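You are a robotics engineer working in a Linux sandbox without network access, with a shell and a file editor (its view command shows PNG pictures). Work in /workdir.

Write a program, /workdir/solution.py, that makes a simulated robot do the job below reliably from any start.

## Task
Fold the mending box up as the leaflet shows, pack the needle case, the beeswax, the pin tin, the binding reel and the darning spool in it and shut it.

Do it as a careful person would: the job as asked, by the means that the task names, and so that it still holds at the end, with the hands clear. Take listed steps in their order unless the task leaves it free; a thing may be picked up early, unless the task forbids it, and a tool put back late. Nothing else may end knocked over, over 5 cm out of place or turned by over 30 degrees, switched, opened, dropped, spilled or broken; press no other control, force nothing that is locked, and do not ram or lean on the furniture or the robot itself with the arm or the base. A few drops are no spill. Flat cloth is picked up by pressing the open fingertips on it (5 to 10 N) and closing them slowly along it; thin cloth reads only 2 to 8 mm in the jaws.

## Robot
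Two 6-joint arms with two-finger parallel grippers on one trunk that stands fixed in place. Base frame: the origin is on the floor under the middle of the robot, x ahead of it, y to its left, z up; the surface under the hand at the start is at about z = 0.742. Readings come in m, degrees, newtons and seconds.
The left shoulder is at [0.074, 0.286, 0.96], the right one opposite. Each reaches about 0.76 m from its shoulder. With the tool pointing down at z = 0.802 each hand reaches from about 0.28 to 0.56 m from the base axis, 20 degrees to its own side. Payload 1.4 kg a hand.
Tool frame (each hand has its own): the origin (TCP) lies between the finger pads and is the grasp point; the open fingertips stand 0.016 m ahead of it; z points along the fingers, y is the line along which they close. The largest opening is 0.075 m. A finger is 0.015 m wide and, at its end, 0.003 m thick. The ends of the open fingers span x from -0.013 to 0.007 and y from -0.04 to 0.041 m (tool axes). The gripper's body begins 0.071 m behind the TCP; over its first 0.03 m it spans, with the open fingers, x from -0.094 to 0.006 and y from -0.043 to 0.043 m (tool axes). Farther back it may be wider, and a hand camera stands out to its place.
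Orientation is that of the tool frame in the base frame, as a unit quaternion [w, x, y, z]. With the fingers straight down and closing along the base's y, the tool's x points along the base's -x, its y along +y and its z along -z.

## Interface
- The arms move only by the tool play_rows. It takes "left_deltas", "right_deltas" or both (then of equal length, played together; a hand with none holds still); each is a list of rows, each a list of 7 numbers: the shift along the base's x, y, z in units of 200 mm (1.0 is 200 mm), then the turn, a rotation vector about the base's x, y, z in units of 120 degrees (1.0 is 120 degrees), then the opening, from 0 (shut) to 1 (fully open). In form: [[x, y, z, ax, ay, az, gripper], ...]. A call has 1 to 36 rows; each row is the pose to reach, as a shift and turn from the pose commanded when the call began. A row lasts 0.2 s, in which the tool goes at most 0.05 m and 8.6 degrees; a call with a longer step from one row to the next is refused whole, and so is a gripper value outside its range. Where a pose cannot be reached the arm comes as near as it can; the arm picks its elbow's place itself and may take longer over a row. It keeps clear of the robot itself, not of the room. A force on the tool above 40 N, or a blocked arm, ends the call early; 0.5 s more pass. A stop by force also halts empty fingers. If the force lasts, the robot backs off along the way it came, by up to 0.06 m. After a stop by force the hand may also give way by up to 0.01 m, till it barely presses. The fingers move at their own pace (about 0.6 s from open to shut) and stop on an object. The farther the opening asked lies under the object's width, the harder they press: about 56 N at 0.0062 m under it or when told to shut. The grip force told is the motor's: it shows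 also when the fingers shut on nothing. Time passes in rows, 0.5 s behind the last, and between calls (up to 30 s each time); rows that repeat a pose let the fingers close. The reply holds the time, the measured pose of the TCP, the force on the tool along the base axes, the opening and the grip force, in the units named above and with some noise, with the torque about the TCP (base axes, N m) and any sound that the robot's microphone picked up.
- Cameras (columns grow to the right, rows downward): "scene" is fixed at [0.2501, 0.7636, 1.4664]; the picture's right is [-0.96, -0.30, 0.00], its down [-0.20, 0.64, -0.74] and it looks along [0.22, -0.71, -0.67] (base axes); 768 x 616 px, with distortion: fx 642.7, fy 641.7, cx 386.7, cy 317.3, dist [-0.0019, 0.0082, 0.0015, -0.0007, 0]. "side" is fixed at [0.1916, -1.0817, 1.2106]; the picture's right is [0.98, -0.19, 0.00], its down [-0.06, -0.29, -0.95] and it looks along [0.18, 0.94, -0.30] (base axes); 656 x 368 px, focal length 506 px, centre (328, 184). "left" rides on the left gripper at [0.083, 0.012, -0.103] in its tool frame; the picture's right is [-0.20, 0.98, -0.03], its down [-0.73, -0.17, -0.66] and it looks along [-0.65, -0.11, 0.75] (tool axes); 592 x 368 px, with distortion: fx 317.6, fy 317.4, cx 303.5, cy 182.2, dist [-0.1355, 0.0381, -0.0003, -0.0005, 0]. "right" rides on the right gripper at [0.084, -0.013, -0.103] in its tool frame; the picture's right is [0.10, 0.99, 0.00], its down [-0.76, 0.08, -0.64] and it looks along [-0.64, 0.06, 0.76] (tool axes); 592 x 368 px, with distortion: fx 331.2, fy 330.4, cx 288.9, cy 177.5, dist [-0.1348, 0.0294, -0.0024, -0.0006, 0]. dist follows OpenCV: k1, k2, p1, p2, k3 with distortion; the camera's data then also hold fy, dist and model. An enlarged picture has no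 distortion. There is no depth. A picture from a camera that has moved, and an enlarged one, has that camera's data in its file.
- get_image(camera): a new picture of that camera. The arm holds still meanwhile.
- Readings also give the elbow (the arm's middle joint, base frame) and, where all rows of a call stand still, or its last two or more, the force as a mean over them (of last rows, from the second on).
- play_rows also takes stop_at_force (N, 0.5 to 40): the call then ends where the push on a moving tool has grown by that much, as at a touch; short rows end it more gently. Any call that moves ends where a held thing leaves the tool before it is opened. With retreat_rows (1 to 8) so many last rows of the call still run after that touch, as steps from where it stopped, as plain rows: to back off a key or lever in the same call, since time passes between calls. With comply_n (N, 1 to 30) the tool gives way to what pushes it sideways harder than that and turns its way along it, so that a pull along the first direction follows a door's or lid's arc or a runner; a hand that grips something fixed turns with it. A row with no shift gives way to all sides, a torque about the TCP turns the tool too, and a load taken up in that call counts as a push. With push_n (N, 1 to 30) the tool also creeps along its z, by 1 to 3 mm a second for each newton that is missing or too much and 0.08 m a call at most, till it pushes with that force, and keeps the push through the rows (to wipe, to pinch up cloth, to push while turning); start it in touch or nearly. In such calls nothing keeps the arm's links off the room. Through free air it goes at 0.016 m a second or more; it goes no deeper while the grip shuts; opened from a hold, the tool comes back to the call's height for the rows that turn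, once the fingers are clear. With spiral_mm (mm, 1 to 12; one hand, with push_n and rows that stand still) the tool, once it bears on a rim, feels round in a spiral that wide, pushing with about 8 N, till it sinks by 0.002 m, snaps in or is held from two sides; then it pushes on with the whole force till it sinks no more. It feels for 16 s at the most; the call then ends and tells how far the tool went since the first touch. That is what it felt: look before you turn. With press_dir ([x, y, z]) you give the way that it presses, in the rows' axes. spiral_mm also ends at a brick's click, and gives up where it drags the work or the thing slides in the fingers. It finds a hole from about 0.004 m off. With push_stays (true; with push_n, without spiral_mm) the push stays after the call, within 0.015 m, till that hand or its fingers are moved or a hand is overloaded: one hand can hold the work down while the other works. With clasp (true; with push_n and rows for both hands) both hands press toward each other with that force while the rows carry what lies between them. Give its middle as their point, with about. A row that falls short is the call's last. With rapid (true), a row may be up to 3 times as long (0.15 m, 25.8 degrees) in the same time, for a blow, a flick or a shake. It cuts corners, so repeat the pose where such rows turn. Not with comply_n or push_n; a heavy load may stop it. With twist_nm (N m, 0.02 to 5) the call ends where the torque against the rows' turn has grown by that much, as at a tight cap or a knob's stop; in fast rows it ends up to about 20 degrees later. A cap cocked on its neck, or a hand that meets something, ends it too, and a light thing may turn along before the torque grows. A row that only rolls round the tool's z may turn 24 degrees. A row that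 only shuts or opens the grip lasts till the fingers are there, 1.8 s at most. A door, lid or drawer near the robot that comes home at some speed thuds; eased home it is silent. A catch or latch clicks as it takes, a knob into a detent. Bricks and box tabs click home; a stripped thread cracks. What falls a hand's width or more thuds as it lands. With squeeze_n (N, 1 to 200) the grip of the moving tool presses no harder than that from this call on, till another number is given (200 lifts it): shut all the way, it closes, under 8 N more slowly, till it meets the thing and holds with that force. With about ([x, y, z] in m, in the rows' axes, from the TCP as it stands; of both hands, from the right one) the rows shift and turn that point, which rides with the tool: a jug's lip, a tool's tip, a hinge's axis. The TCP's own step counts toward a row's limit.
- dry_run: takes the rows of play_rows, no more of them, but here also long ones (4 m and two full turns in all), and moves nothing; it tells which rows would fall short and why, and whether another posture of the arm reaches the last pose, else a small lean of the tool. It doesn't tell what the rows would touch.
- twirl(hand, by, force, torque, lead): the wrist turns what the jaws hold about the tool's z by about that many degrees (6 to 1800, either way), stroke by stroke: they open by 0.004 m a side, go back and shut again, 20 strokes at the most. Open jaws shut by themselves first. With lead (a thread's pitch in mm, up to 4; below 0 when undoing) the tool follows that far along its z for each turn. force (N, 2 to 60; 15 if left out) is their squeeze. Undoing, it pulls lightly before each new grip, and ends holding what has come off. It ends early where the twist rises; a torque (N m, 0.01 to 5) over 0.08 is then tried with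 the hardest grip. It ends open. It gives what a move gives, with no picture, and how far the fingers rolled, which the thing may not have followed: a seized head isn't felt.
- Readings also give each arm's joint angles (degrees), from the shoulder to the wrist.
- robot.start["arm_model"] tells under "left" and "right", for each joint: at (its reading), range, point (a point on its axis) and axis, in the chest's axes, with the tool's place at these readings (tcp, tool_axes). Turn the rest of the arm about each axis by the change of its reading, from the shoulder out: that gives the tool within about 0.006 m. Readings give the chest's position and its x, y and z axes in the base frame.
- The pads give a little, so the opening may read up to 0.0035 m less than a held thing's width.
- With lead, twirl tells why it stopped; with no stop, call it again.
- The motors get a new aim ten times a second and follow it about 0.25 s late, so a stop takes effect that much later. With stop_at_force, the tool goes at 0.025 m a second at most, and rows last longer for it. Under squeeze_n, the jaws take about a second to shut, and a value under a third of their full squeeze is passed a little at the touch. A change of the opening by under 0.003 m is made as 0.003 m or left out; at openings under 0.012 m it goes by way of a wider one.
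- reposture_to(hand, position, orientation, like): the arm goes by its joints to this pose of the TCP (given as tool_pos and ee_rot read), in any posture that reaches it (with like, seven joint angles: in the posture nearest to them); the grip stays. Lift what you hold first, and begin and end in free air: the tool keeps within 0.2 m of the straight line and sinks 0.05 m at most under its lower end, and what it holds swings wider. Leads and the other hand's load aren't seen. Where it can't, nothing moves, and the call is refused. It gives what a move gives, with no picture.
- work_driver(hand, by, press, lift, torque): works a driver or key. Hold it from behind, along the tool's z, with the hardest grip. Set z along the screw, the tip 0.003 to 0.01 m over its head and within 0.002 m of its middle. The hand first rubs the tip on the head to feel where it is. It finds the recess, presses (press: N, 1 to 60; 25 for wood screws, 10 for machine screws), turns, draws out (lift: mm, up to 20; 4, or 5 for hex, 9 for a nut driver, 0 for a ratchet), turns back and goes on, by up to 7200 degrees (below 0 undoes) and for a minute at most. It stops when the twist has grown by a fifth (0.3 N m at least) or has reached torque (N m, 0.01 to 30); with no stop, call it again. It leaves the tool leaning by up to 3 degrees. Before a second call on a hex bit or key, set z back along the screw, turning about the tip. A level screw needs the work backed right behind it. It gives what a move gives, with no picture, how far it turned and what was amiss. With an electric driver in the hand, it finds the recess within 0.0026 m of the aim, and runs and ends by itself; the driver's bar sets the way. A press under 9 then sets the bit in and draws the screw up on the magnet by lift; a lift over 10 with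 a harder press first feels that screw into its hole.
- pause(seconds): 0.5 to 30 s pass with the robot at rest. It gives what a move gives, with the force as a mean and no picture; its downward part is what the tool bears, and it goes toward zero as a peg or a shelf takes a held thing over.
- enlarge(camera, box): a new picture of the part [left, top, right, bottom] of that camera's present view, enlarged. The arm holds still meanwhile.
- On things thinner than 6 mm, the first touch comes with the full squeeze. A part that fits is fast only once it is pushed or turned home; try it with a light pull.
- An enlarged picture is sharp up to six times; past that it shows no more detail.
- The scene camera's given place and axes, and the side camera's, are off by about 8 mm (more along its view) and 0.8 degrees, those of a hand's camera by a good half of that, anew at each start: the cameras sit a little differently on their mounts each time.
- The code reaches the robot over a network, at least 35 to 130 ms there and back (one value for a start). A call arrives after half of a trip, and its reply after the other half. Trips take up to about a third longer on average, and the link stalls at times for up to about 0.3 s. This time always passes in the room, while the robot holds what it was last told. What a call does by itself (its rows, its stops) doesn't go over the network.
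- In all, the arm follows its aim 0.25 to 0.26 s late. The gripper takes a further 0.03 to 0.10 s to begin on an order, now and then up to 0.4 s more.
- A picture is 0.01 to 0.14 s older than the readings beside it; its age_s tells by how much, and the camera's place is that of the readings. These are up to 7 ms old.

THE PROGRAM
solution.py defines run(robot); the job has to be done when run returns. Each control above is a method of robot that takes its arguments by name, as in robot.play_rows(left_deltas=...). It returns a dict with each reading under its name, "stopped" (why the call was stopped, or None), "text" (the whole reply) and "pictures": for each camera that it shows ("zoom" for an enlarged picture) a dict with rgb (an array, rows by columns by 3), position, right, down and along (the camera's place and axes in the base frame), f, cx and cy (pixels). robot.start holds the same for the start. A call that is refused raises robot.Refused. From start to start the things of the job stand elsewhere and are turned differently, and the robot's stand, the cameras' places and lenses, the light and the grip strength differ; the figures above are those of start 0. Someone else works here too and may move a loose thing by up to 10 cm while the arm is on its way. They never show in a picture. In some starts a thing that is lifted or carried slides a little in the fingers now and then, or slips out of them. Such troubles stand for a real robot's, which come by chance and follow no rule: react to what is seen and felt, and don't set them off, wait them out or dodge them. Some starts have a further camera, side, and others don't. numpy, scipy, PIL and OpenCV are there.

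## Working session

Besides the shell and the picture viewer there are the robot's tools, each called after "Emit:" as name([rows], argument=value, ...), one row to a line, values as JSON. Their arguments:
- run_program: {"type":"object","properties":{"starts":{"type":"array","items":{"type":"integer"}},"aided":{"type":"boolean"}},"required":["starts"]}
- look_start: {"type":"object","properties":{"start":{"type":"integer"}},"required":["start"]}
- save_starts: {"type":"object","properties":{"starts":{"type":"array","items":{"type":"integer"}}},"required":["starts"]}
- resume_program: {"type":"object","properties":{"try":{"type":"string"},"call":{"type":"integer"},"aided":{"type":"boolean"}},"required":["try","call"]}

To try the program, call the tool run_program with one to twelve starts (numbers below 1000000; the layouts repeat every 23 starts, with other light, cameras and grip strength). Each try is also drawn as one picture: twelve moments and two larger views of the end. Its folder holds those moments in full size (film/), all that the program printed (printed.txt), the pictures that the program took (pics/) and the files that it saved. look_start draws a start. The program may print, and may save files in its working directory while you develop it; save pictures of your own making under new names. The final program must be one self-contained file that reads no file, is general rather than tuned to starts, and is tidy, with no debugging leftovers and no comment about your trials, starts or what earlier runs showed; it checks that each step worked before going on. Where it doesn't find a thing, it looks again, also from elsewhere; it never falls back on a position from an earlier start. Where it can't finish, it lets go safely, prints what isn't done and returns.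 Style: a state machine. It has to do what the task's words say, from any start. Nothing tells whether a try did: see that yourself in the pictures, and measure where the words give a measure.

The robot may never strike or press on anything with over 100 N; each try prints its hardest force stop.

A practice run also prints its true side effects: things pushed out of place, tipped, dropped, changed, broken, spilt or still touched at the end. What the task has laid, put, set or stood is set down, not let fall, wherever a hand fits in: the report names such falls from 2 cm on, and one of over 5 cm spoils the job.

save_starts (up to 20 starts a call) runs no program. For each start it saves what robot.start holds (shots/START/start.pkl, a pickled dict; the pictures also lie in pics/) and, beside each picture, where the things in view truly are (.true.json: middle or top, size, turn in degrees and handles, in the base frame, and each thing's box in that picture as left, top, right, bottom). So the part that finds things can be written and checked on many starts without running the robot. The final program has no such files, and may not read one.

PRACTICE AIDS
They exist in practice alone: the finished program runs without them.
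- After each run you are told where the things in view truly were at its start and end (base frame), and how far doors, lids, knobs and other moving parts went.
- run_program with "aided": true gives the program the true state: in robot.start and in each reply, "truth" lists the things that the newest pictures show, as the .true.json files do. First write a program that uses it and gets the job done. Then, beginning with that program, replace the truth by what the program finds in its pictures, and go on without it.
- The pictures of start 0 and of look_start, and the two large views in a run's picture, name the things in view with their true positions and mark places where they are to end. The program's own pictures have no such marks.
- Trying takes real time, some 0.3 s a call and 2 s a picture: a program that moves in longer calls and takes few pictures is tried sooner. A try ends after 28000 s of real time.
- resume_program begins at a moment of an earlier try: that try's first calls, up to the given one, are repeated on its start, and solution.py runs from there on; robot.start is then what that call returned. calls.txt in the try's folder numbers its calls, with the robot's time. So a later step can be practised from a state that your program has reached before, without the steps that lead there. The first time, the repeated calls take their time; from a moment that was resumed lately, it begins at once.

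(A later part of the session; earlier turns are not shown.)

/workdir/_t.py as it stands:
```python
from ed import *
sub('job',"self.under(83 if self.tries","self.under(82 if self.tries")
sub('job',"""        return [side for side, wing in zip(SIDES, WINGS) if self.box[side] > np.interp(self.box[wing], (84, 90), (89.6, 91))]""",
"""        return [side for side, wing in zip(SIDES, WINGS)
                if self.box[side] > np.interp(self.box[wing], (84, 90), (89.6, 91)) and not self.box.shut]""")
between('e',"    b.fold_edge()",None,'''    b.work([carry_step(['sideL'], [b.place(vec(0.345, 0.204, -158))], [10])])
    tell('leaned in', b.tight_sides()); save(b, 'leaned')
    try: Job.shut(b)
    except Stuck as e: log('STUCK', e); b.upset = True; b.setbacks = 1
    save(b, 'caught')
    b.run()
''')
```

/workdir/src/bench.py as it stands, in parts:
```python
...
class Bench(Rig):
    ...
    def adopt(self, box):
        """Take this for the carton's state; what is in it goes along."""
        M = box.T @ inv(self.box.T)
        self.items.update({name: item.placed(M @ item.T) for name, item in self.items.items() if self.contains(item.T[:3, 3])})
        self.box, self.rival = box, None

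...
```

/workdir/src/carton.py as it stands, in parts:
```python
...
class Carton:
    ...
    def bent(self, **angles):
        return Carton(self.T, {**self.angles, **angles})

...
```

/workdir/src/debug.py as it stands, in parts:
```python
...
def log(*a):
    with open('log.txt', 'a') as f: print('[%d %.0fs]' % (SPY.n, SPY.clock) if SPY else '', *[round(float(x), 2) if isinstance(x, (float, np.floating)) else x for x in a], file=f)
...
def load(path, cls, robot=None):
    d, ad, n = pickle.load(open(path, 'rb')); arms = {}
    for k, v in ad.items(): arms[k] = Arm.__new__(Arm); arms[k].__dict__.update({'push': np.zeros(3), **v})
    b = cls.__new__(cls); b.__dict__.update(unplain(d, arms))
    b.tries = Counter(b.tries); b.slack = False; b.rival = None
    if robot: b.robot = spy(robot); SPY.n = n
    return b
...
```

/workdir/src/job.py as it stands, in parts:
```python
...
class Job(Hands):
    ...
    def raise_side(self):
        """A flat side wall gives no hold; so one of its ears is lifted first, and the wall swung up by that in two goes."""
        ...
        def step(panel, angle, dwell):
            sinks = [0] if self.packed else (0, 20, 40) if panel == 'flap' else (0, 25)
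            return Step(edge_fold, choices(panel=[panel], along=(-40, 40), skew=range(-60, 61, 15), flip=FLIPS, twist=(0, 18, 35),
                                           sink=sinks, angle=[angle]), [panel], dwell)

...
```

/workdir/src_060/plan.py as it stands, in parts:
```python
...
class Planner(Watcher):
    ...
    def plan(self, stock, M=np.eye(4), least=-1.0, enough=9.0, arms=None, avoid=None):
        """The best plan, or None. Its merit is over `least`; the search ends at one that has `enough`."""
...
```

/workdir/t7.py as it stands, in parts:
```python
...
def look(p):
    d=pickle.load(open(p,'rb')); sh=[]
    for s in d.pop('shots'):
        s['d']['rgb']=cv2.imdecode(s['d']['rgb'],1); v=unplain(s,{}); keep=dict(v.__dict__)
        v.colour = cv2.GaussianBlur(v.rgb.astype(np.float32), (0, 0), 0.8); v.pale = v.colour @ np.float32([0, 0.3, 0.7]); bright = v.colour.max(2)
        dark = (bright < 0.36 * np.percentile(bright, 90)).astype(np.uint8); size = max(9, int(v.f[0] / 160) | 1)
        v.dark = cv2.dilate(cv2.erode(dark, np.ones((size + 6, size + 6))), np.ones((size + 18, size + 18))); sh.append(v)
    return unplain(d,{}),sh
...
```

```bash
cd /workdir; cat dev.py | head -60; cat py.sh; cat t7.py | head -30; cat runs/067_start284/printed.txt; ls -la --time-style=full-iso runs/067_start284 | head -20
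```

```text
import pickle,sys,glob,time,os
MODS='base carton vision track things arm bench watch ways plan hands job debug'.split()
for m in MODS: exec(compile(open(f'/workdir/src/{m}.py').read(),f'/workdir/src/{m}.py','exec'))
np.set_printoptions(linewidth=200,suppress=True,precision=3)
#!/bin/bash
cd /workdir; cat > /workdir/_t.py; python3 /workdir/_t.py "$@"
from dev import *
def look(p):
    d=pickle.load(open(p,'rb')); sh=[]
    for s in d.pop('shots'):
        s['d']['rgb']=cv2.imdecode(s['d']['rgb'],1); v=unplain(s,{}); keep=dict(v.__dict__)
        v.colour = cv2.GaussianBlur(v.rgb.astype(np.float32), (0, 0), 0.8); v.pale = v.colour @ np.float32([0, 0.3, 0.7]); bright = v.colour.max(2)
        dark = (bright < 0.36 * np.percentile(bright, 90)).astype(np.uint8); size = max(9, int(v.f[0] / 160) | 1)
        v.dark = cv2.dilate(cv2.erode(dark, np.ones((size + 6, size + 6))), np.ones((size + 18, size + 18))); sh.append(v)
    return unplain(d,{}),sh
if __name__=='__main__':
  for p in sys.argv[1:]:
    d,sh=look(p); t=time.time(); g=d['guess'].bent(); r=find_carton(g,sh,.032,12,d['worked']); tr=d['true']
    print(p[-8:-4],len(sh),'%.0fs'%(time.time()-t),'%d %.2f'%share(r.found),'%.1fmm'%(apart(tr.T,r.box.T)[0]/MM),{k:round(r.box[k]) for k in ('back','lid','flap','wingL','wingR')},[k for k in r.box.loose if in_doubt(r,sh,k,k in d['worked'])])
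total 16224
drwxr-xr-x   4 agent agent    4096 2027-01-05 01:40:21.603733077 +0000 .
drwxr-xr-x 149 agent agent    4096 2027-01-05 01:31:50.616002002 +0000 ..
-rw-r--r--   1 agent agent    2281 1970-01-01 00:00:00.000000000 +0000 calls.txt
-rw-r--r--   1 agent agent 6270610 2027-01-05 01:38:18.906959728 +0000 ck_raise_side.pkl
drwxr-xr-x   2 agent agent    4096 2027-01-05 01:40:21.207733063 +0000 film
-rw-r--r--   1 agent agent 1402057 1970-01-01 00:00:00.000000000 +0000 film.png
-rw-r--r--   1 agent agent 5485711 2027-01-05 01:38:18.891728592 +0000 ground.pkl
-rw-r--r--   1 agent agent   49813 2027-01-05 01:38:06.835897787 +0000 ground.png
-rw-r--r--   1 agent agent    1168 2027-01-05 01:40:12.347732739 +0000 log.txt
-rw-r--r--   1 agent agent  912567 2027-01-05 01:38:37.634567982 +0000 look_0079.pkl
-rw-r--r--   1 agent agent  692447 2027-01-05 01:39:11.055354760 +0000 look_0094.pkl
-rw-r--r--   1 agent agent  919421 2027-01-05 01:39:19.797631608 +0000 look_0098.pkl
-rw-r--r--   1 agent agent  694620 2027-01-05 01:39:55.980022582 +0000 look_0113.pkl
drwxr-xr-x   2 agent agent    4096 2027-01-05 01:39:43.043118303 +0000 pics
-rw-r--r--   1 agent agent       0 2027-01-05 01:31:09.676740862 +0000 printed.txt
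-rw-r--r--   1 agent agent  140900 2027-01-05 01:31:09.356195771 +0000 solution.py
```

```bash
cd /workdir; cat src/watch.py; cat src/things.py
```

```text
# ---------------------------------------------------------------------------------------------
# Looking: calibration on the flat blank, then keeping track of the carton and the items
# ---------------------------------------------------------------------------------------------


class Watcher(Bench):
    def all_balls(self):
        return np.vstack([arm.balls(arm.q, arm.width) for arm in self.arms])

    def hand_shot(self, arm):
        pic = self.robot.get_image(camera=arm.side)['pictures'][arm.side]
        return Shot(pic, arm.camera(arm.q), self.all_balls(), (0.25 * DEG, MM), self.white.get(arm.side))

    def fixed_shot(self, camera, points=None):
        """A fixed camera's picture, enlarged round the points if there are any."""
        view = self.fixed[camera]
        if points is None:
            pic = self.robot.get_image(camera=camera)['pictures'][camera]
        else:
            U, size = np.nan_to_num(view.project(points)), vec(view.w, view.h)
            half = size * np.clip(((np.ptp(U, axis=0) + 30) / size).max(), 0.2, 0.95) / 2
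            middle = np.clip((U.max(0) + U.min(0)) / 2, half, size - half)
            pic = self.robot.enlarge(camera=camera, box=[int(v) for v in (*(middle - half), *(middle + half))])['pictures']['zoom']
        return Shot(pic, view.T, self.all_balls(), (0.05 * DEG, MM), self.white.get(camera))

    def register(self, camera):
        """Find a fixed camera's true pose from the flat blank. Tells whether it sees enough of it."""
        for points in (None, self.box.outline()):
            shot = self.fixed_shot(camera, points)
            shot.slack = np.repeat((0.8 * DEG, 20 * MM), 3)
            if points is None:
                shot.T = shot.swing_onto(self.box, 3)
            _, (self.fixed[camera].T,), found, _ = fit(self.box, [shot])
        count, part = share(found)
        log('register', camera, count, part)  #D
        if count > 100 and part > 0.7:
            self.white[camera] = shot.card_colour(self.box)
        return camera in self.white

    def find_blank(self):
        """Find the flat blank, and with it the table's height and the fixed cameras' true poses."""
        for _ in PARKING:
            self.park(*self.arms)
            for camera in sorted(self.fixed):
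                shot = self.fixed_shot(camera)
                shot.slack = np.repeat((0.8 * DEG, 8 * MM), 3)
                box, _, found, _ = fit(search_blank(shot, self.table), [shot], place=(0, 0, 0.1, 0.03, 0.03, 0.008), radii=(8, 6, 4, 3, 2))
                count, part = share(found)
                log('blank', camera, count, part)  #D
                if count > 120 and part > 0.7:
                    self.box, self.table = box, box.T[2, 3] - THICK / 2
                    self.fixed = {name: view for name, view in self.fixed.items() if self.register(name)}
                    return
            for arm in self.arms:
                arm.parking.append(arm.parking.pop(0))
        raise Stuck('the flat box is nowhere to be seen')

    def refind_blank(self):
        """Follow the flat blank with a fixed camera; returns how far it has moved."""
        before = self.box
        shot = self.fixed_shot(min(self.fixed), before.outline())
        box, _, found, _ = fit(before, [shot], place=(0, 0, 0.1, 0.03, 0.03, 0), radii=(14, 8, 5, 3, 2))
        if share(found)[1] < 0.8:
            shot = self.fixed_shot(min(self.fixed))
            box, _, found, _ = fit(search_blank(shot, before.T[2, 3]), [shot], place=(0, 0, 0.1, 0.03, 0.03, 0))
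        if share(found)[0] < 60 or share(found)[1] < 0.65:
            return None
        self.box = box
        return np.linalg.norm(box.outline() - before.outline(), axis=1).max()

    def telling_postures(self, arm, count):
        """Postures whose pictures of the blank together tell most about the arm's errors."""
        lens, nudges, offers = Shot(self.lenses[arm.side]), np.diag(ERROR_SPREAD) * 0.01, []
        lens.dark[:] = 0
        back = inv(self.box.T)
        tries = self.random.uniform(vec(-35, 0, 40, -15, 50, -110), vec(85, 80, 140, 82, 130, 110), (60000, 6)) * DEG
        others = self.other(arm).balls(self.other(arm).goal, OPEN)
        for q, T in zip(tries, arm.chain(tries)[0]):
            x, y, z = apply(back, T[:3, 3])
            short = np.linalg.norm((T[:3, 3] - arm.base)[:2]) - np.linalg.norm((self.box.T[:3, 3] - arm.base)[:2])
            if not 0.075 < z < 0.2 or T[2, 2] > -0.6 or math.hypot(x, y) > 0.27 or short > 0.09:
                continue
            lens.balls = arm.balls(q, OPEN)
            index, flat, U, n, _ = lens.edges(self.box, arm.camera(q))
            if len(U) < 130 or min(self.room(arm, lens.balls), ball_gap(lens.balls, others)) < 0.03:
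                continue
            P, tip = self.box.carry(index, flat), apply(arm.true_chain(q)[0], TIP)
            J = np.nan_to_num([((lens.project(P, arm.camera(q, arm.errors + d)) - U) * n).sum(1) * 100 for d in nudges])
            K = np.array([apply(arm.true_chain(q, arm.errors + d)[0], TIP) - tip for d in nudges])
            offers.append((q, J @ J.T / 30, K @ K.T))
            if len(offers) == 120:
                break
        if len(offers) < count:
            raise Stuck('the %s camera gets no good view of the box' % arm.side)
        known, weight, chosen = np.eye(len(nudges)), sum(o[2] for o in offers), []
        for _ in range(count):
            q, gain, _ = offers.pop(int(np.argmin([np.trace(np.linalg.solve(known + o[1], weight)) for o in offers])))
            known = known + gain
            chosen.append(q)
        return sorted(chosen, key=lambda q: q[5])

    def sight(self, arm, q):
        """Go to a posture and find the blank's edges in the hand camera's picture."""
        self.travel(arm, q, OPEN)
        shot = self.hand_shot(arm)
        shot.slack = np.repeat((3 * DEG, 15 * MM), 3)
        shot.T = shot.swing_onto(self.box, 8)
        found, = fit(self.box, [shot], radii=(12, 8, 5, 3, 2)).found
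        count, part = share([found])
        if count > 60 and part > 0.75:
            return arm.q.copy(), shot, self.box, {key: value[found['good']][::2] for key, value in found.items()}

    def calibrate(self, arm):
        """Find the errors of an arm's readings and of its camera's mount, with the blank as the target. Gives the shots."""
        def misses(x, sightings):
            return [shot.misses(box, arm.camera(q, ERROR_USUAL + x * ERROR_SPREAD), found) for q, shot, box, found in sightings]

        def solve(sightings):
            x = least_squares(lambda x: np.r_[np.concatenate(misses(x, sightings)) / 3, x], np.zeros(len(ERROR_USUAL))).x
            return x, np.array([np.sqrt((r ** 2).mean()) for r in misses(x, sightings)])

        sightings = []
        for count in (11, 8, 8):
            for q in self.telling_postures(arm, count):
                seen = self.sight(arm, q)
                if seen is None or solve(sightings + [seen])[1].max() > 1.5:
                    self.refind_blank()
                    seen = self.sight(arm, q)
                if seen:
                    x, rms = solve(sightings + [seen])
                    if rms.max() < 2:
                        sightings.append(seen)
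                        arm.errors = ERROR_USUAL + x * ERROR_SPREAD
            self.park(arm)
            if (self.refind_blank() or 0) > 2 * MM:
                sightings, arm.errors = [], ERROR_USUAL.copy()
            if len(sightings) >= 9:
                log('cal', arm.side, len(sightings), rms, arm.errors[:8] / DEG, arm.errors[8:11] / MM, arm.errors[11:14] / DEG, arm.errors[14:17] / MM)  #D
                self.white[arm.side] = np.median([shot.card_colour(box) for _, shot, box, _ in sightings], 0)
                for q, shot, box, _ in sightings:
                    shot.T, shot.white = arm.camera(q), shot.card_colour(box)
                return [shot for _, shot, _, _ in sightings]
        raise Stuck('the %s arm could not be calibrated' % arm.side)

    def view_from(self, point, distance, bearing=None):
        """A list with a hand camera's shot of the point, or an empty one where neither hand can see it."""
        for arm in sorted(self.arms,
                          key=lambda arm: np.linalg.norm(arm.base - point - (0 if bearing is None else 0.2 * level_axes(bearing)[0]))):
            self.park(self.other(arm))
            q = self.vantage(arm, point, distance, bearing)
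            if q is not None:
                self.travel(arm, q, OPEN)
                return [self.hand_shot(arm)]
        return []

    def views_of(self, points, margin):
        around = points[:, None] + margin * np.vstack([np.eye(3), -np.eye(3)[:2]])
        return [self.fixed_shot(camera, around.reshape(-1, 3)) for camera in self.fixed]

    def map_ground(self, shots):
        self.ground = Ground(self.box, shots)
        self.spot_items(KINDS, shots)
        self.ground.mark_board(self.items.values())

    def level(self, point):
        """The height of whatever an item at this point would stand on; None where there can be none."""
        if self.contains(point):
            return self.table + THICK
        if lookup(self.ground.hull, point) > 0 and min(np.linalg.norm((point - arm.base)[:2]) for arm in self.arms) < 0.75:
            return self.table + BOARD * (lookup(self.ground.taken, point) < 0.008)

    def spot_items(self, names, shots, tips=()):
        """Look for these items in the shots, lying as before or tipped by `tips`; returns the names of those that are not there."""
        missing = []
        for name in names:
            known = [self.items[name]] if name in self.items else self.items.values()
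            near = np.mean([item.T[:3, 3] for item in known], 0) if known else None
            item = find_item(name, shots, self.table, self.level, near, [self.items[name].tipped if name in self.items else 0, *tips])
            item = check_item(self, name, item, shots)  #D
            if item:
                self.items[name] = item
            else:
                missing.append(name)
        self.mind()
        return missing

    def seek_items(self, names):
        """Look for these items, on any face, from one place after another; returns the names of those that stay unseen."""
        self.park(*self.arms)
        last = np.array([item.T[:3, 3] for name, item in self.items.items() if name in names or len(self.items) < len(KINDS)]
                        or [vec(0.45, 0, self.table)])
        names = self.spot_items(names, self.views_of(last, 0.11), TIPS)
        for point, distance, bearing in ((None, 0.22, None), (None, 0.3, math.pi), (self.box.at(0, 0), 0.28, None),
                                         (vec(0.4, 0, self.table), 0.4, None)):
            for name in list(names)[:None if point is None else 1]:
                if name in names:
                    there = self.items[name].T[:3, 3] if name in self.items else last.mean(0)
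                    names = self.spot_items(names, self.view_from(there if point is None else point, distance, bearing), TIPS)
        for x, y in itertools.product((0.3, 0.5), (0.1, -0.15, 0.35)):
            if names:
                self.park(*self.arms)
                names = self.spot_items(names, self.views_of(vec(x, y, self.table)[None], 0.15), TIPS)
        return names

    def survey(self, *worked):
        """Find the carton with the arms out of the way, looking from more sides while it or a crease just worked is in doubt."""
        self.park(*self.arms)
        guess, extra = self.box, []
        shots = self.views_of(guess.outline(), 0.04)
        for bearing, reach, turn in ((None, 0.14, 40), (-2.0, 0.14, 40), (2.0, 0.2, 180), (math.pi, 0, 0), (None, 0, 0)):
            result = find_carton(guess, shots + extra, 0.032, 12, worked)
            if share(result.found)[1] < 0.7 and reach:
                wide = self.views_of(guess.outline(), reach) + extra
                moved = search_place(guess, wide, reach, turn)
                if (np.dot(apart(moved.T, result.box.T), (1, 0.1)) > 0.01
                        and credit(moved, wide).sum() > credit(guess.placed(result.box.T), wide).sum()):
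                    guess, shots = moved, self.views_of(moved.outline(), 0.04)
                    result = find_carton(guess, shots + extra, 0.012, 4, worked)
            count, part = share(result.found)
            unsure = [name for name in result.box.loose if in_doubt(result, shots + extra, name, name in worked)]
            check_box(self, result, shots + extra, guess, worked, unsure)  #D
            if count > 120 and part > 0.7 and result.doubt['floor'] < 1.5 and not unsure or len(extra) == 4:
                break
            self.rival = result.box
            extra += self.view_from(result.box.outline()[EDGE_OF == NAMES.index(unsure[0])].mean(0) if unsure
                                    else result.box.at(0, 40), 0.28, bearing)
        if count < 80 or part < 0.5:
            raise Stuck('the box is not to be made out')
        self.adopt(result.box)
        mend_box(self)  #D

    def glance(self, *arms):
        """Make sure, with the hands at the work, that the carton has stayed where it was."""
        shots = self.views_of(self.box.outline(), 0.02) + [self.hand_shot(arm) for arm in arms]
        result = fit(self.box, shots, (0, 0, 0.02, 0.003, 0.003, 0), dict.fromkeys(NAMES[1:], 0.5), (6, 4, 3, 2))
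        count, part = share(result.found)
        check_box(self, result, shots, self.box, 'glance', [])  #D
        if count > 50 and part > 0.55:
            self.adopt(result.box)
        elif sum(len(f['good']) for f in result.found) > 100 and part < 0.45:
            raise Stuck('the box has been moved')


# ---------------------------------------------------------------------------------------------
# The table and the things on it
# ---------------------------------------------------------------------------------------------

CELL, CORNER = 5 * MM, vec(0, -0.6)
CELLS = np.moveaxis(np.mgrid[:200, :290], 0, -1) * CELL + CORNER
BOARD, TALL = 9 * MM, 0.35


def distances(cells):
    """How far each cell is from the marked ones; below 0 among them."""
    return (ndimage.distance_transform_edt(~cells) - ndimage.distance_transform_edt(cells)) * CELL if cells.any() else np.ones(cells.shape)


def lookup(field, P):
    i, j = np.moveaxis(np.clip(np.round((P[..., :2] - CORNER) / CELL), 0, np.subtract(field.shape, 1)).astype(int), -1, 0)
    return field[i, j]


def near_edge(foreign):
    """How far each cell lies beyond the straight line that leaves most of what is foreign to the table on the robot's side."""
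    cuts = []
    for normal in level_axes(np.arange(-60, 61) * DEG)[0]:
        ahead = CELLS @ normal[:2]
        sums = np.cumsum(np.bincount(((ahead - ahead.min()) / CELL).astype(int).ravel(), foreign.ravel()))
        cuts.append((sums.max(), ahead - ahead.min() - (sums.argmax() + 1) * CELL))
    return max(cuts, key=lambda cut: cut[0])[1]


class Ground:
    """Maps of the distance to the table's edge, to the board and to whatever else stands about."""

    def __init__(self, blank=None, shots=()):
        self.hull = self.foreign = self.edge = self.taken = self.board = self.tall = np.ones(CELLS.shape[:2])
        if shots:
            self.map(blank, shots)

    def map(self, blank, shots):
        """The table is what has the tint that is seen beside the flat blank."""
        P = np.dstack([CELLS, np.full(CELLS.shape[:2], blank.T[2, 3])])
        off = panel_gaps(blank.stack, np.dstack([P, 0 * P[..., 0]])).min(-1)
        views = []
        for shot in shots:
            steep = (shot.T[2, 3] - P[..., 2]) / np.linalg.norm(shot.T[:3, 3] - P, axis=2)
            shown = shot.shows(P.reshape(-1, 3), shot.T).reshape(off.shape) & (steep > 0.25)
            L = np.log((sample(shot.colour, shot.project(P)) + 5) / (shot.white + 5))
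            tint, beside = L @ (1 + 0.6j, -1.2j, -1 + 0.6j), shown & (off > 0.015) & (off < 0.05)
            if beside.sum() > 300:
                usual = np.array_split(np.sort(tint[beside]), 5)[3].mean()
                tint /= usual
                views.append((shown * steep ** 3, (tint.real - np.abs(tint.imag)) * (tint.real < 2.2), abs(usual)))
        weights, likeness, depths = map(np.array, zip(*views))
        weights[depths < 0.6 * np.median(depths)] = 0
        seen, (alike, same) = weights.any(0), [(weights * np.where(likeness > least, 1, -1)).sum(0) > 0 for least in (0.45, 0.62)]
        bare = ndimage.binary_propagation(off < 0.012, mask=ndimage.binary_opening(alike | (off < 0.012), iterations=3))
        top = cv2.fillConvexPoly(np.zeros(off.shape, np.uint8), cv2.convexHull(cv2.findNonZero(bare.astype(np.uint8))), 1) > 0
        self.hull, self.foreign = distances(~top), np.select([off < 0.012, same, seen], [0, -2, 1], 0.1) * top
        taken = ndimage.binary_opening(seen & ~bare & ((self.hull > 0.015) | (CELLS[..., 0] > 0.55)) & (CELLS[..., 0] > 0.22), iterations=3)
        self.taken = distances(ndimage.binary_propagation(distances(taken) < -0.03, mask=taken))

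    def mark_board(self, items):
        """What the items stand on is the board, which is low and lies on the table."""
        far = cdist(CELLS.reshape(-1, 2), [(9, 9)] + [item.T[:2, 3] for item in items]).min(1).reshape(self.taken.shape)
        board = ndimage.binary_propagation(far < 0.035, mask=(self.taken < 0) & (self.hull > 0.015) & (far < 0.2))
        ahead = near_edge(np.where(board, -2, self.foreign))
        self.edge, self.board = np.minimum(self.hull, ahead), distances(board)
        self.tall = distances((self.taken < 0) & ~board & (ahead > 0.015))


# A mark is a part known by its colour: its width and its two ends as parts of the size, its hues and its least saturation.
Mark = namedtuple('Mark', 'width low high hues saturation')
Kind = namedtuple('Kind', 'size round marks')
LABEL, BLACK = Mark(0.72, 1, 1, None, None), Mark(1, 0, 1, None, None)
KINDS = {'needle case': Kind((50, 30, 18), False, [Mark(1, 0, 1, (98, 182), 0.22)]),
         'beeswax': Kind((45, 28.5, 20.5), False, [Mark(0.94, 0.05, 0.95, (26, 58), 0.42)]),
         'pin tin': Kind((38, 38, 21), True, [Mark(0.98, 0.65, 1, (187, 243), 0.32)]),
         'binding reel': Kind((38, 38, 20), True, [LABEL, BLACK]),
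         'darning spool': Kind((30, 30, 30), True, [Mark(0.98, 0, 1, (-26, 46), 0.22), Mark(0.93, 0.1, 0.9, (-26, 16), 0.3)])}
TIPS = (0, 2, 1, 3)
COMPASS = level_axes(np.arange(16) * math.pi / 8)[0][:, :2]


class Item:
    """A thing to pack: the pose of the middle of its foot, its size in m as it lies, and by how many quarter turns it has tipped over."""

    def __init__(self, name, T, scale=1.0, tipped=0):
        self.name, self.T, self.scale, self.tipped = name, T, scale, tipped
        self.upright = vec(*KINDS[name].size) * MM * scale
        self.size, self.round = self.upright[[0, 1 + tipped % 2, 2 - tipped % 2]], KINDS[name].round and tipped % 2 == 0
        self.body = T @ pose(rot(vec(tipped * 90 * DEG, 0, 0)), UP * self.size[2] / 2)

    def placed(self, T):
        return Item(self.name, T, self.scale, self.tipped)

    def prism(self, ring, heights):
        return apply(self.body, np.vstack([np.c_[ring, np.full(len(ring), z - self.upright[2] / 2)] for z in heights]))

    def ring(self):
        return COMPASS if KINDS[self.name].round else COMPASS / np.abs(COMPASS).max(1, keepdims=True)

    @cached_property
    def balls(self):
        P = self.prism(self.ring() * (self.upright[:2] / 2 - 4 * MM), np.linspace(4 * MM, self.upright[2] - 4 * MM, 3))
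        return np.c_[P, np.full(len(P), 5 * MM)]

    def extents(self, shot, mark):
        """How far the mark reaches in the picture in each direction of the compass. Of a band only the near side shows."""
        ring, (x, y, z) = self.ring(), apply(inv(self.body), shot.T[:3, 3])
        if KINDS[self.name].round and mark.low > 0 and (mark.high < 1 or z < 0):
            ring = level_axes(math.atan2(y, x) + np.linspace(-1.3, 1.3, 11))[0][:, :2]
        U = shot.project(self.prism(ring * self.upright[:2] * mark.width / 2, vec(mark.low, mark.high) * self.upright[2]))
        return np.nan_to_num(np.clip(U, 0, (shot.w, shot.h)) @ COMPASS.T).max(0)


def patches(shot, mark, density):
    """The extents of each patch that has the mark's colour; `density` is in pixels per m."""
    hue, saturation, value = cv2.split(cv2.cvtColor((shot.colour / shot.white).astype(np.float32), cv2.COLOR_RGB2HSV))
    if mark is LABEL:
        around = cv2.morphologyEx(value, cv2.MORPH_OPEN, np.ones((int(0.05 * density),) * 2))
        peak = cv2.dilate(value, np.ones((int(0.008 * density) | 1,) * 2))
        masks = [(2 * value > peak + around) & (peak > 2 * around) & (around < 0.55) & (saturation < 0.25)]
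    elif mark is BLACK:
        masks = [(value < most) & (saturation < 0.4) for most in np.geomspace(0.2, 0.48, 7)]
    else:
        tinted = ((hue - mark.hues[0]) % 360 < np.ptp(mark.hues)) & (value > 0.08)
        masks = [tinted & (saturation > mark.saturation + more) for more in (0, 0.1, 0.2)]
    found = []
    for mask in masks:
        mask = cv2.morphologyEx(cv2.morphologyEx(mask.astype(np.uint8), cv2.MORPH_CLOSE, np.ones((3, 3))), cv2.MORPH_OPEN, np.ones((3, 3)))
        outlines = cv2.findContours(mask, cv2.RETR_LIST, cv2.CHAIN_APPROX_SIMPLE)[0]
        found += [(c[:, 0] @ COMPASS.T).max(0) + 0.6 for c in outlines if -cv2.contourArea(c, True) > max(12, (0.008 * density) ** 2)]
    return found


def find_item(name, shots, table, level, near, tips):
    """An item as the shots show it, or None. It is likely to lie `near` a point, and tipped over by the first of `tips`.

    Otherwise it has to be wholly in view. `level` gives the height of whatever lies under a point, or None off the table.
    """
    def strayed(item):
        return 0 if near is None else np.linalg.norm(item.T[:3, 3] - near)

    def fitted(sightings, place, yaw, tipped):
        def model(x):
            return Item(name, pose(rot(UP * x[3]), place + x[:3] * MM), 1 + 0.04 * x[4], tipped)

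        def misses(x):
            item = model(x)
            off = [(item.extents(shot, mark) - seen) / (density * MM + 0.5) for shot, mark, seen, density in sightings]
            return np.r_[np.concatenate(off), x[2] / 1.5, 2 * x[4], x[3] * 50 * item.round]

        result = least_squares(misses, vec(0, 0, 0, yaw, 0), method='lm', max_nfev=60)
        item = model(result.x)
        hidden = min(1 - shot.covers(item.balls[:, :3], shot.T).mean() for shot, *_ in sightings)
        surprise = 0.3 + 5 * hidden if tipped != tips[0] else 5 * max(hidden - 0.15, 0) * (strayed(item) > 0.14)
        return np.sqrt((result.fun ** 2).mean()) + surprise, item, sightings

    def agreeing(item):
        return list({s[0]: s for _, other, (s,) in reversed(offers)
                     if apart(item.T, other.T)[0] < 0.015 and other.tipped == item.tipped}.values())

    def doubt(offer):
        return offer[0] - 0.5 * len(agreeing(offer[1])) + min(4 * strayed(offer[1]), 1)

    kind, leads, offers = KINDS[name], [], []
    for shot, mark in itertools.product(shots, kind.marks):
        eye = shot.T[:3, 3]
        drop = eye[2] - table - BOARD - kind.size[2] * MM * (mark.low + mark.high) / 2
        for seen in patches(shot, mark, shot.f[0] * max(-shot.rays([shot.w / 2, shot.h / 2])[0, 2], 0.3) / drop):
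            ray = shot.rays(seen @ COMPASS / 8)[0]
            place = eye + ray * drop / max(-ray[2], 0.05)
            density = shot.f[0] / np.linalg.norm(place - eye)
            if level(place) and 0.5 < 2 * seen.mean() / density / (kind.size[0] * MM) < 2:
                leads.append(([(shot, mark, seen, density)], vec(*place[:2], level(place))))
    for tipped in tips:
        if offers and min(offers, key=doubt)[0] < 0.6 and min(map(doubt, offers)) < 0.6:
            break
        yaws = np.arange(1 if kind.round and tipped % 2 == 0 else 10) * 18 * DEG
        offers += [fitted(*lead, yaw, tipped) for lead in leads for yaw in yaws if tipped or lead[0][0][1] is not BLACK]
        offers = sorted((offer for offer in offers if offer[0] < 1.5), key=lambda offer: offer[0])
    if min(map(doubt, offers), default=9) < 1.15:
        best = min(offers, key=doubt)[1]
        r = fitted(agreeing(best), best.T[:3, 3], heading(best.T), best.tipped); r[1].note = '%d/%.1f t%d' % (len(r[2]), r[0], best.tipped); return r[1]  #D
        return fitted(agreeing(best), best.T[:3, 3], heading(best.T), best.tipped)[1]
```

```bash
cd /workdir; export OMP_NUM_THREADS=1; cat src/debug.py | head -100; timeout 500 ./py.sh <<'EOF'
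from dev import *
import dev, resource
dev.log=lambda *a:print(*a)
from t7 import look
j=load('runs/067_start284/ck_raise_side.pkl',Job)
d,sh=look('runs/067_start284/look_0113.pkl')
print(d.keys())
EOF
```

```text
import pickle, time as _time
np.set_printoptions(linewidth=200, suppress=True, precision=2)
class Spy:
    """dev wrapper: counts calls, keeps truth"""
    def __init__(s, robot):
        s.r = robot; s.start = robot.start; s.Refused = robot.Refused; s.n = 0; s.truth = {}; s.last = None; s.clock = 0
    def __getattr__(s, name):
        def f(**kw):
            s.n += 1
            r = getattr(s.r, name)(**kw); s.last = r; s.clock = r.get('clock', s.clock)
            if name in ('play_rows', 'pause'): s.truth = {}
            elif 'truth' in r: s.truth.update({t['name'].replace('mending box ', ''): t for t in r['truth']})
            odd = [l for l in r['text'].splitlines() if not l.startswith(('left_', 'right_', 'clock', 'chest', 'taken', 'stops so far')) and 'joints allow' not in l and 'times; it' not in l]
            if odd: log('  REPLY', odd)
            return r
        return f
SPY = None
def log(*a):
    with open('log.txt', 'a') as f: print('[%d %.0fs]' % (SPY.n, SPY.clock) if SPY else '', *[round(float(x), 2) if isinstance(x, (float, np.floating)) else x for x in a], file=f)
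def spy(robot):
    global SPY
    SPY = Spy(robot); return SPY
TRUE = {'left side': 'sideL', 'right side': 'sideR', 'left front ear': 'earL', 'right front ear': 'earR', 'left back ear': 'rearL', 'right back ear': 'rearR', 'front wall': 'front', 'wall top': 'top', 'inner wall': 'inner', 'back wall': 'back', 'lid': 'lid', 'left lid wing': 'wingL', 'right lid wing': 'wingR', 'lid flap': 'flap'}
def true_angles(): return {TRUE[k]: t['now'] for k, t in SPY.truth.items() if k in TRUE}
def tell(*a):
    b = SPY.truth.get('mending box', {})
    log(*a, '| TRUE', b.get('centre'), b.get('yaw'), b.get('tilt'), ' '.join('%s=%g' % kv for kv in sorted(true_angles().items()) if kv[1]))
def plain(o):
    if isinstance(o, dict): return {k: plain(v) for k, v in o.items()}
    if isinstance(o, (list, tuple)): return (list if isinstance(o, list) else tuple)(plain(v) for v in o)
    if isinstance(o, Arm): return {'__arm': o.side}
    if type(o).__name__ in ('Carton', 'View', 'Shot', 'Item', 'Ground'): return {'__c': type(o).__name__, 'd': plain({k: v for k, v in o.__dict__.items() if k not in ('colour', 'pale', 'dark', 'grain')})}
    return o
def unplain(o, arms):
    if isinstance(o, dict):
        if '__arm' in o: return arms[o['__arm']]
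        if '__c' in o:
            c = globals()[o['__c']]; x = c.__new__(c); x.__dict__.update(unplain(o['d'], arms))
            return Item(x.name, x.T, x.scale, getattr(x, 'tipped', 0)) if c is Item else x
        return {k: unplain(v, arms) for k, v in o.items()}
    if isinstance(o, (list, tuple)): return type(o)(unplain(v, arms) for v in o)
    return o
def save(b, name):
    d = plain({k: v for k, v in b.__dict__.items() if k != 'robot'})
    pickle.dump((d, {a.side: a.__dict__ for a in b.arms}, SPY.n), open('ck_%s.pkl' % name, 'wb')); log('SAVED', name)
def load(path, cls, robot=None):
    d, ad, n = pickle.load(open(path, 'rb')); arms = {}
    for k, v in ad.items(): arms[k] = Arm.__new__(Arm); arms[k].__dict__.update({'push': np.zeros(3), **v})
    b = cls.__new__(cls); b.__dict__.update(unplain(d, arms))
    b.tries = Counter(b.tries); b.slack = False; b.rival = None
    if robot: b.robot = spy(robot); SPY.n = n
    return b
def local(b, P): return apply(inv(b.box.T), P) / MM

MEND = False
def true_pose(t): return pose(rot(UP * t['yaw'] * DEG), t['centre'])
def true_box(b):
    if 'mending box' not in SPY.truth or not hasattr(b, 'off'): return None
    T = b.off @ true_pose(SPY.truth['mending box']); T[2, 3] = b.box.T[2, 3]
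    return Carton(T, {**b.box.angles, **true_angles()})
def jpeg(shots):
    out = plain(shots)
    for s in out: s['d']['rgb'] = cv2.imencode('.webp', s['d']['rgb'], [cv2.IMWRITE_WEBP_QUALITY, 101])[1]
    return out
def check_box(b, r, shots, guess, worked, unsure):
    t = true_box(b); e = ''
    if t: e = 'ERR %.1fmm %.1f ' % tuple(np.divide(apart(t.T, r.box.T), (MM, DEG))) + ' '.join('%s%+.0f' % (k, r.box[k] - v) for k, v in true_angles().items() if abs(r.box[k] - v) > 4) + ' tilt' * (SPY.truth['mending box'].get('tilt', 0) > 1)
    log('  ' + (worked if isinstance(worked, str) else 'survey (%.3f %.3f %.0f) ' % (*r.box.T[:2, 3], heading(r.box.T) / DEG) + ' '.join('%s=%.0f' % (k, r.box[k]) for k in worked)), '%d %.2f' % share(r.found), *unsure, e)
    pickle.dump(dict(plain(dict(true=t, known=list(true_angles()), guess=guess, worked=worked, got=r.box)), shots=jpeg(shots)), open('look_%04d.pkl' % SPY.n, 'wb'))
def mend_box(b):
    t = true_box(b)
    if t and MEND and (apart(t.T, b.box.T)[0] > .006 or any(abs(b.box[k] - v) > 9 for k, v in true_angles().items() if k not in ('top', 'inner'))): log('MENDED'); b.box = t
def check_item(b, name, item, shots):
    t = SPY.truth.get(name)
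    if hasattr(b, 'off'):
        e = (item.T[:3, 3] + UP * item.size[2] / 2 - apply(b.off, t['centre'])) / MM if t and item else np.zeros(3)
        if not item or np.abs(e).max() > 5 or item.tipped:
            log('  item', name, item and item.note, e); pickle.dump(dict(plain(dict(true=t, box=b.box, table=b.table)), shots=jpeg(shots)), open('item_%04d.pkl' % SPY.n, 'wb'))
    return item
def show_ground(b, shots):
    s = b.fixed_shot(min(b.fixed)); g = b.ground
    if 'mending box' in SPY.truth: b.off = b.box.T @ inv(true_pose(SPY.truth['mending box']))
    im = sample(s.rgb, s.project(np.dstack([CELLS, 0 * CELLS[..., 0] + b.table]))) // 2
    im[g.edge < 0, 2] += 100; im[g.board < 0, 1] += 100; im[g.tall < 0, 0] += 120; cv2.imwrite('ground.png', im[::-1, ::-1, ::-1])
    pickle.dump(dict(plain(dict(box=b.box, items=b.items, truth=SPY.truth)), shots=jpeg(shots + [s])), open('ground.pkl', 'wb')); log('items', len(b.items))
def trace(b, arm, s):
    if not hasattr(b, 'off'): return
    b.robot.get_image(camera=min(b.fixed))
    log('    .', s.phase, 'err', (arm.tip - apply(arm.aim, TIP)) @ b.box.T[:3, :3] / MM, 'F %.1f w %.1f' % (np.linalg.norm(arm.push), arm.width / MM), *[('pin', np.round((o.tip - apply(o.aim, TIP)) @ b.box.T[:3, :3] / MM).tolist()) for o in [b.other(arm)] if s.phase == 'lock'],
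        ' '.join('%s=%.0f/%.0f' % (k, v, s.box[k]) for k, v in sorted(true_angles().items()) if abs(v - b.box[k]) > 4 or abs(v - s.box[k]) > 4))
def final(b):
    b.robot.get_image(camera='scene'); tell('END')
dict_keys(['true', 'known', 'guess', 'worked', 'got'])
```

```bash
cd /workdir; export OMP_NUM_THREADS=1; free -m; timeout 500 ./py.sh <<'EOF'
from dev import *
import dev, resource
dev.log=lambda *a:print(*a, 'mem',resource.getrusage(0).ru_maxrss//1024, 't %.0f'%time.process_time(),flush=True)
from t7 import look
j=load('runs/067_start284/ck_raise_side.pkl',Job)
d,sh=look('runs/067_start284/look_0113.pkl')
j.adopt(d['got'].bent()); j.worked=['sideL','rearL']; j.tries['sideL']=1; j.tries['rearL']=1
def perf(plan): dev.log('perform',plan.step.script.__name__,plan.merit,len(plan.option.get('route',[]))); raise SystemExit
j.perform=perf
j.raise_side()
EOF
```

```text
               total        used        free      shared  buff/cache   available
Mem:            3984         432        3406          13         407        3552
Swap:              0           0           0
place [  0.34    0.12  -24.988] 0.6111377229485402 5.924151803430649 0.019219671787667796 mem 326 t 6
place [  0.36    0.34  -54.988] 0.5163603896932107 12.242640687119284 0.03886688720946489 mem 326 t 10
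perform dragging 0.95 6 mem 326 t 11
```

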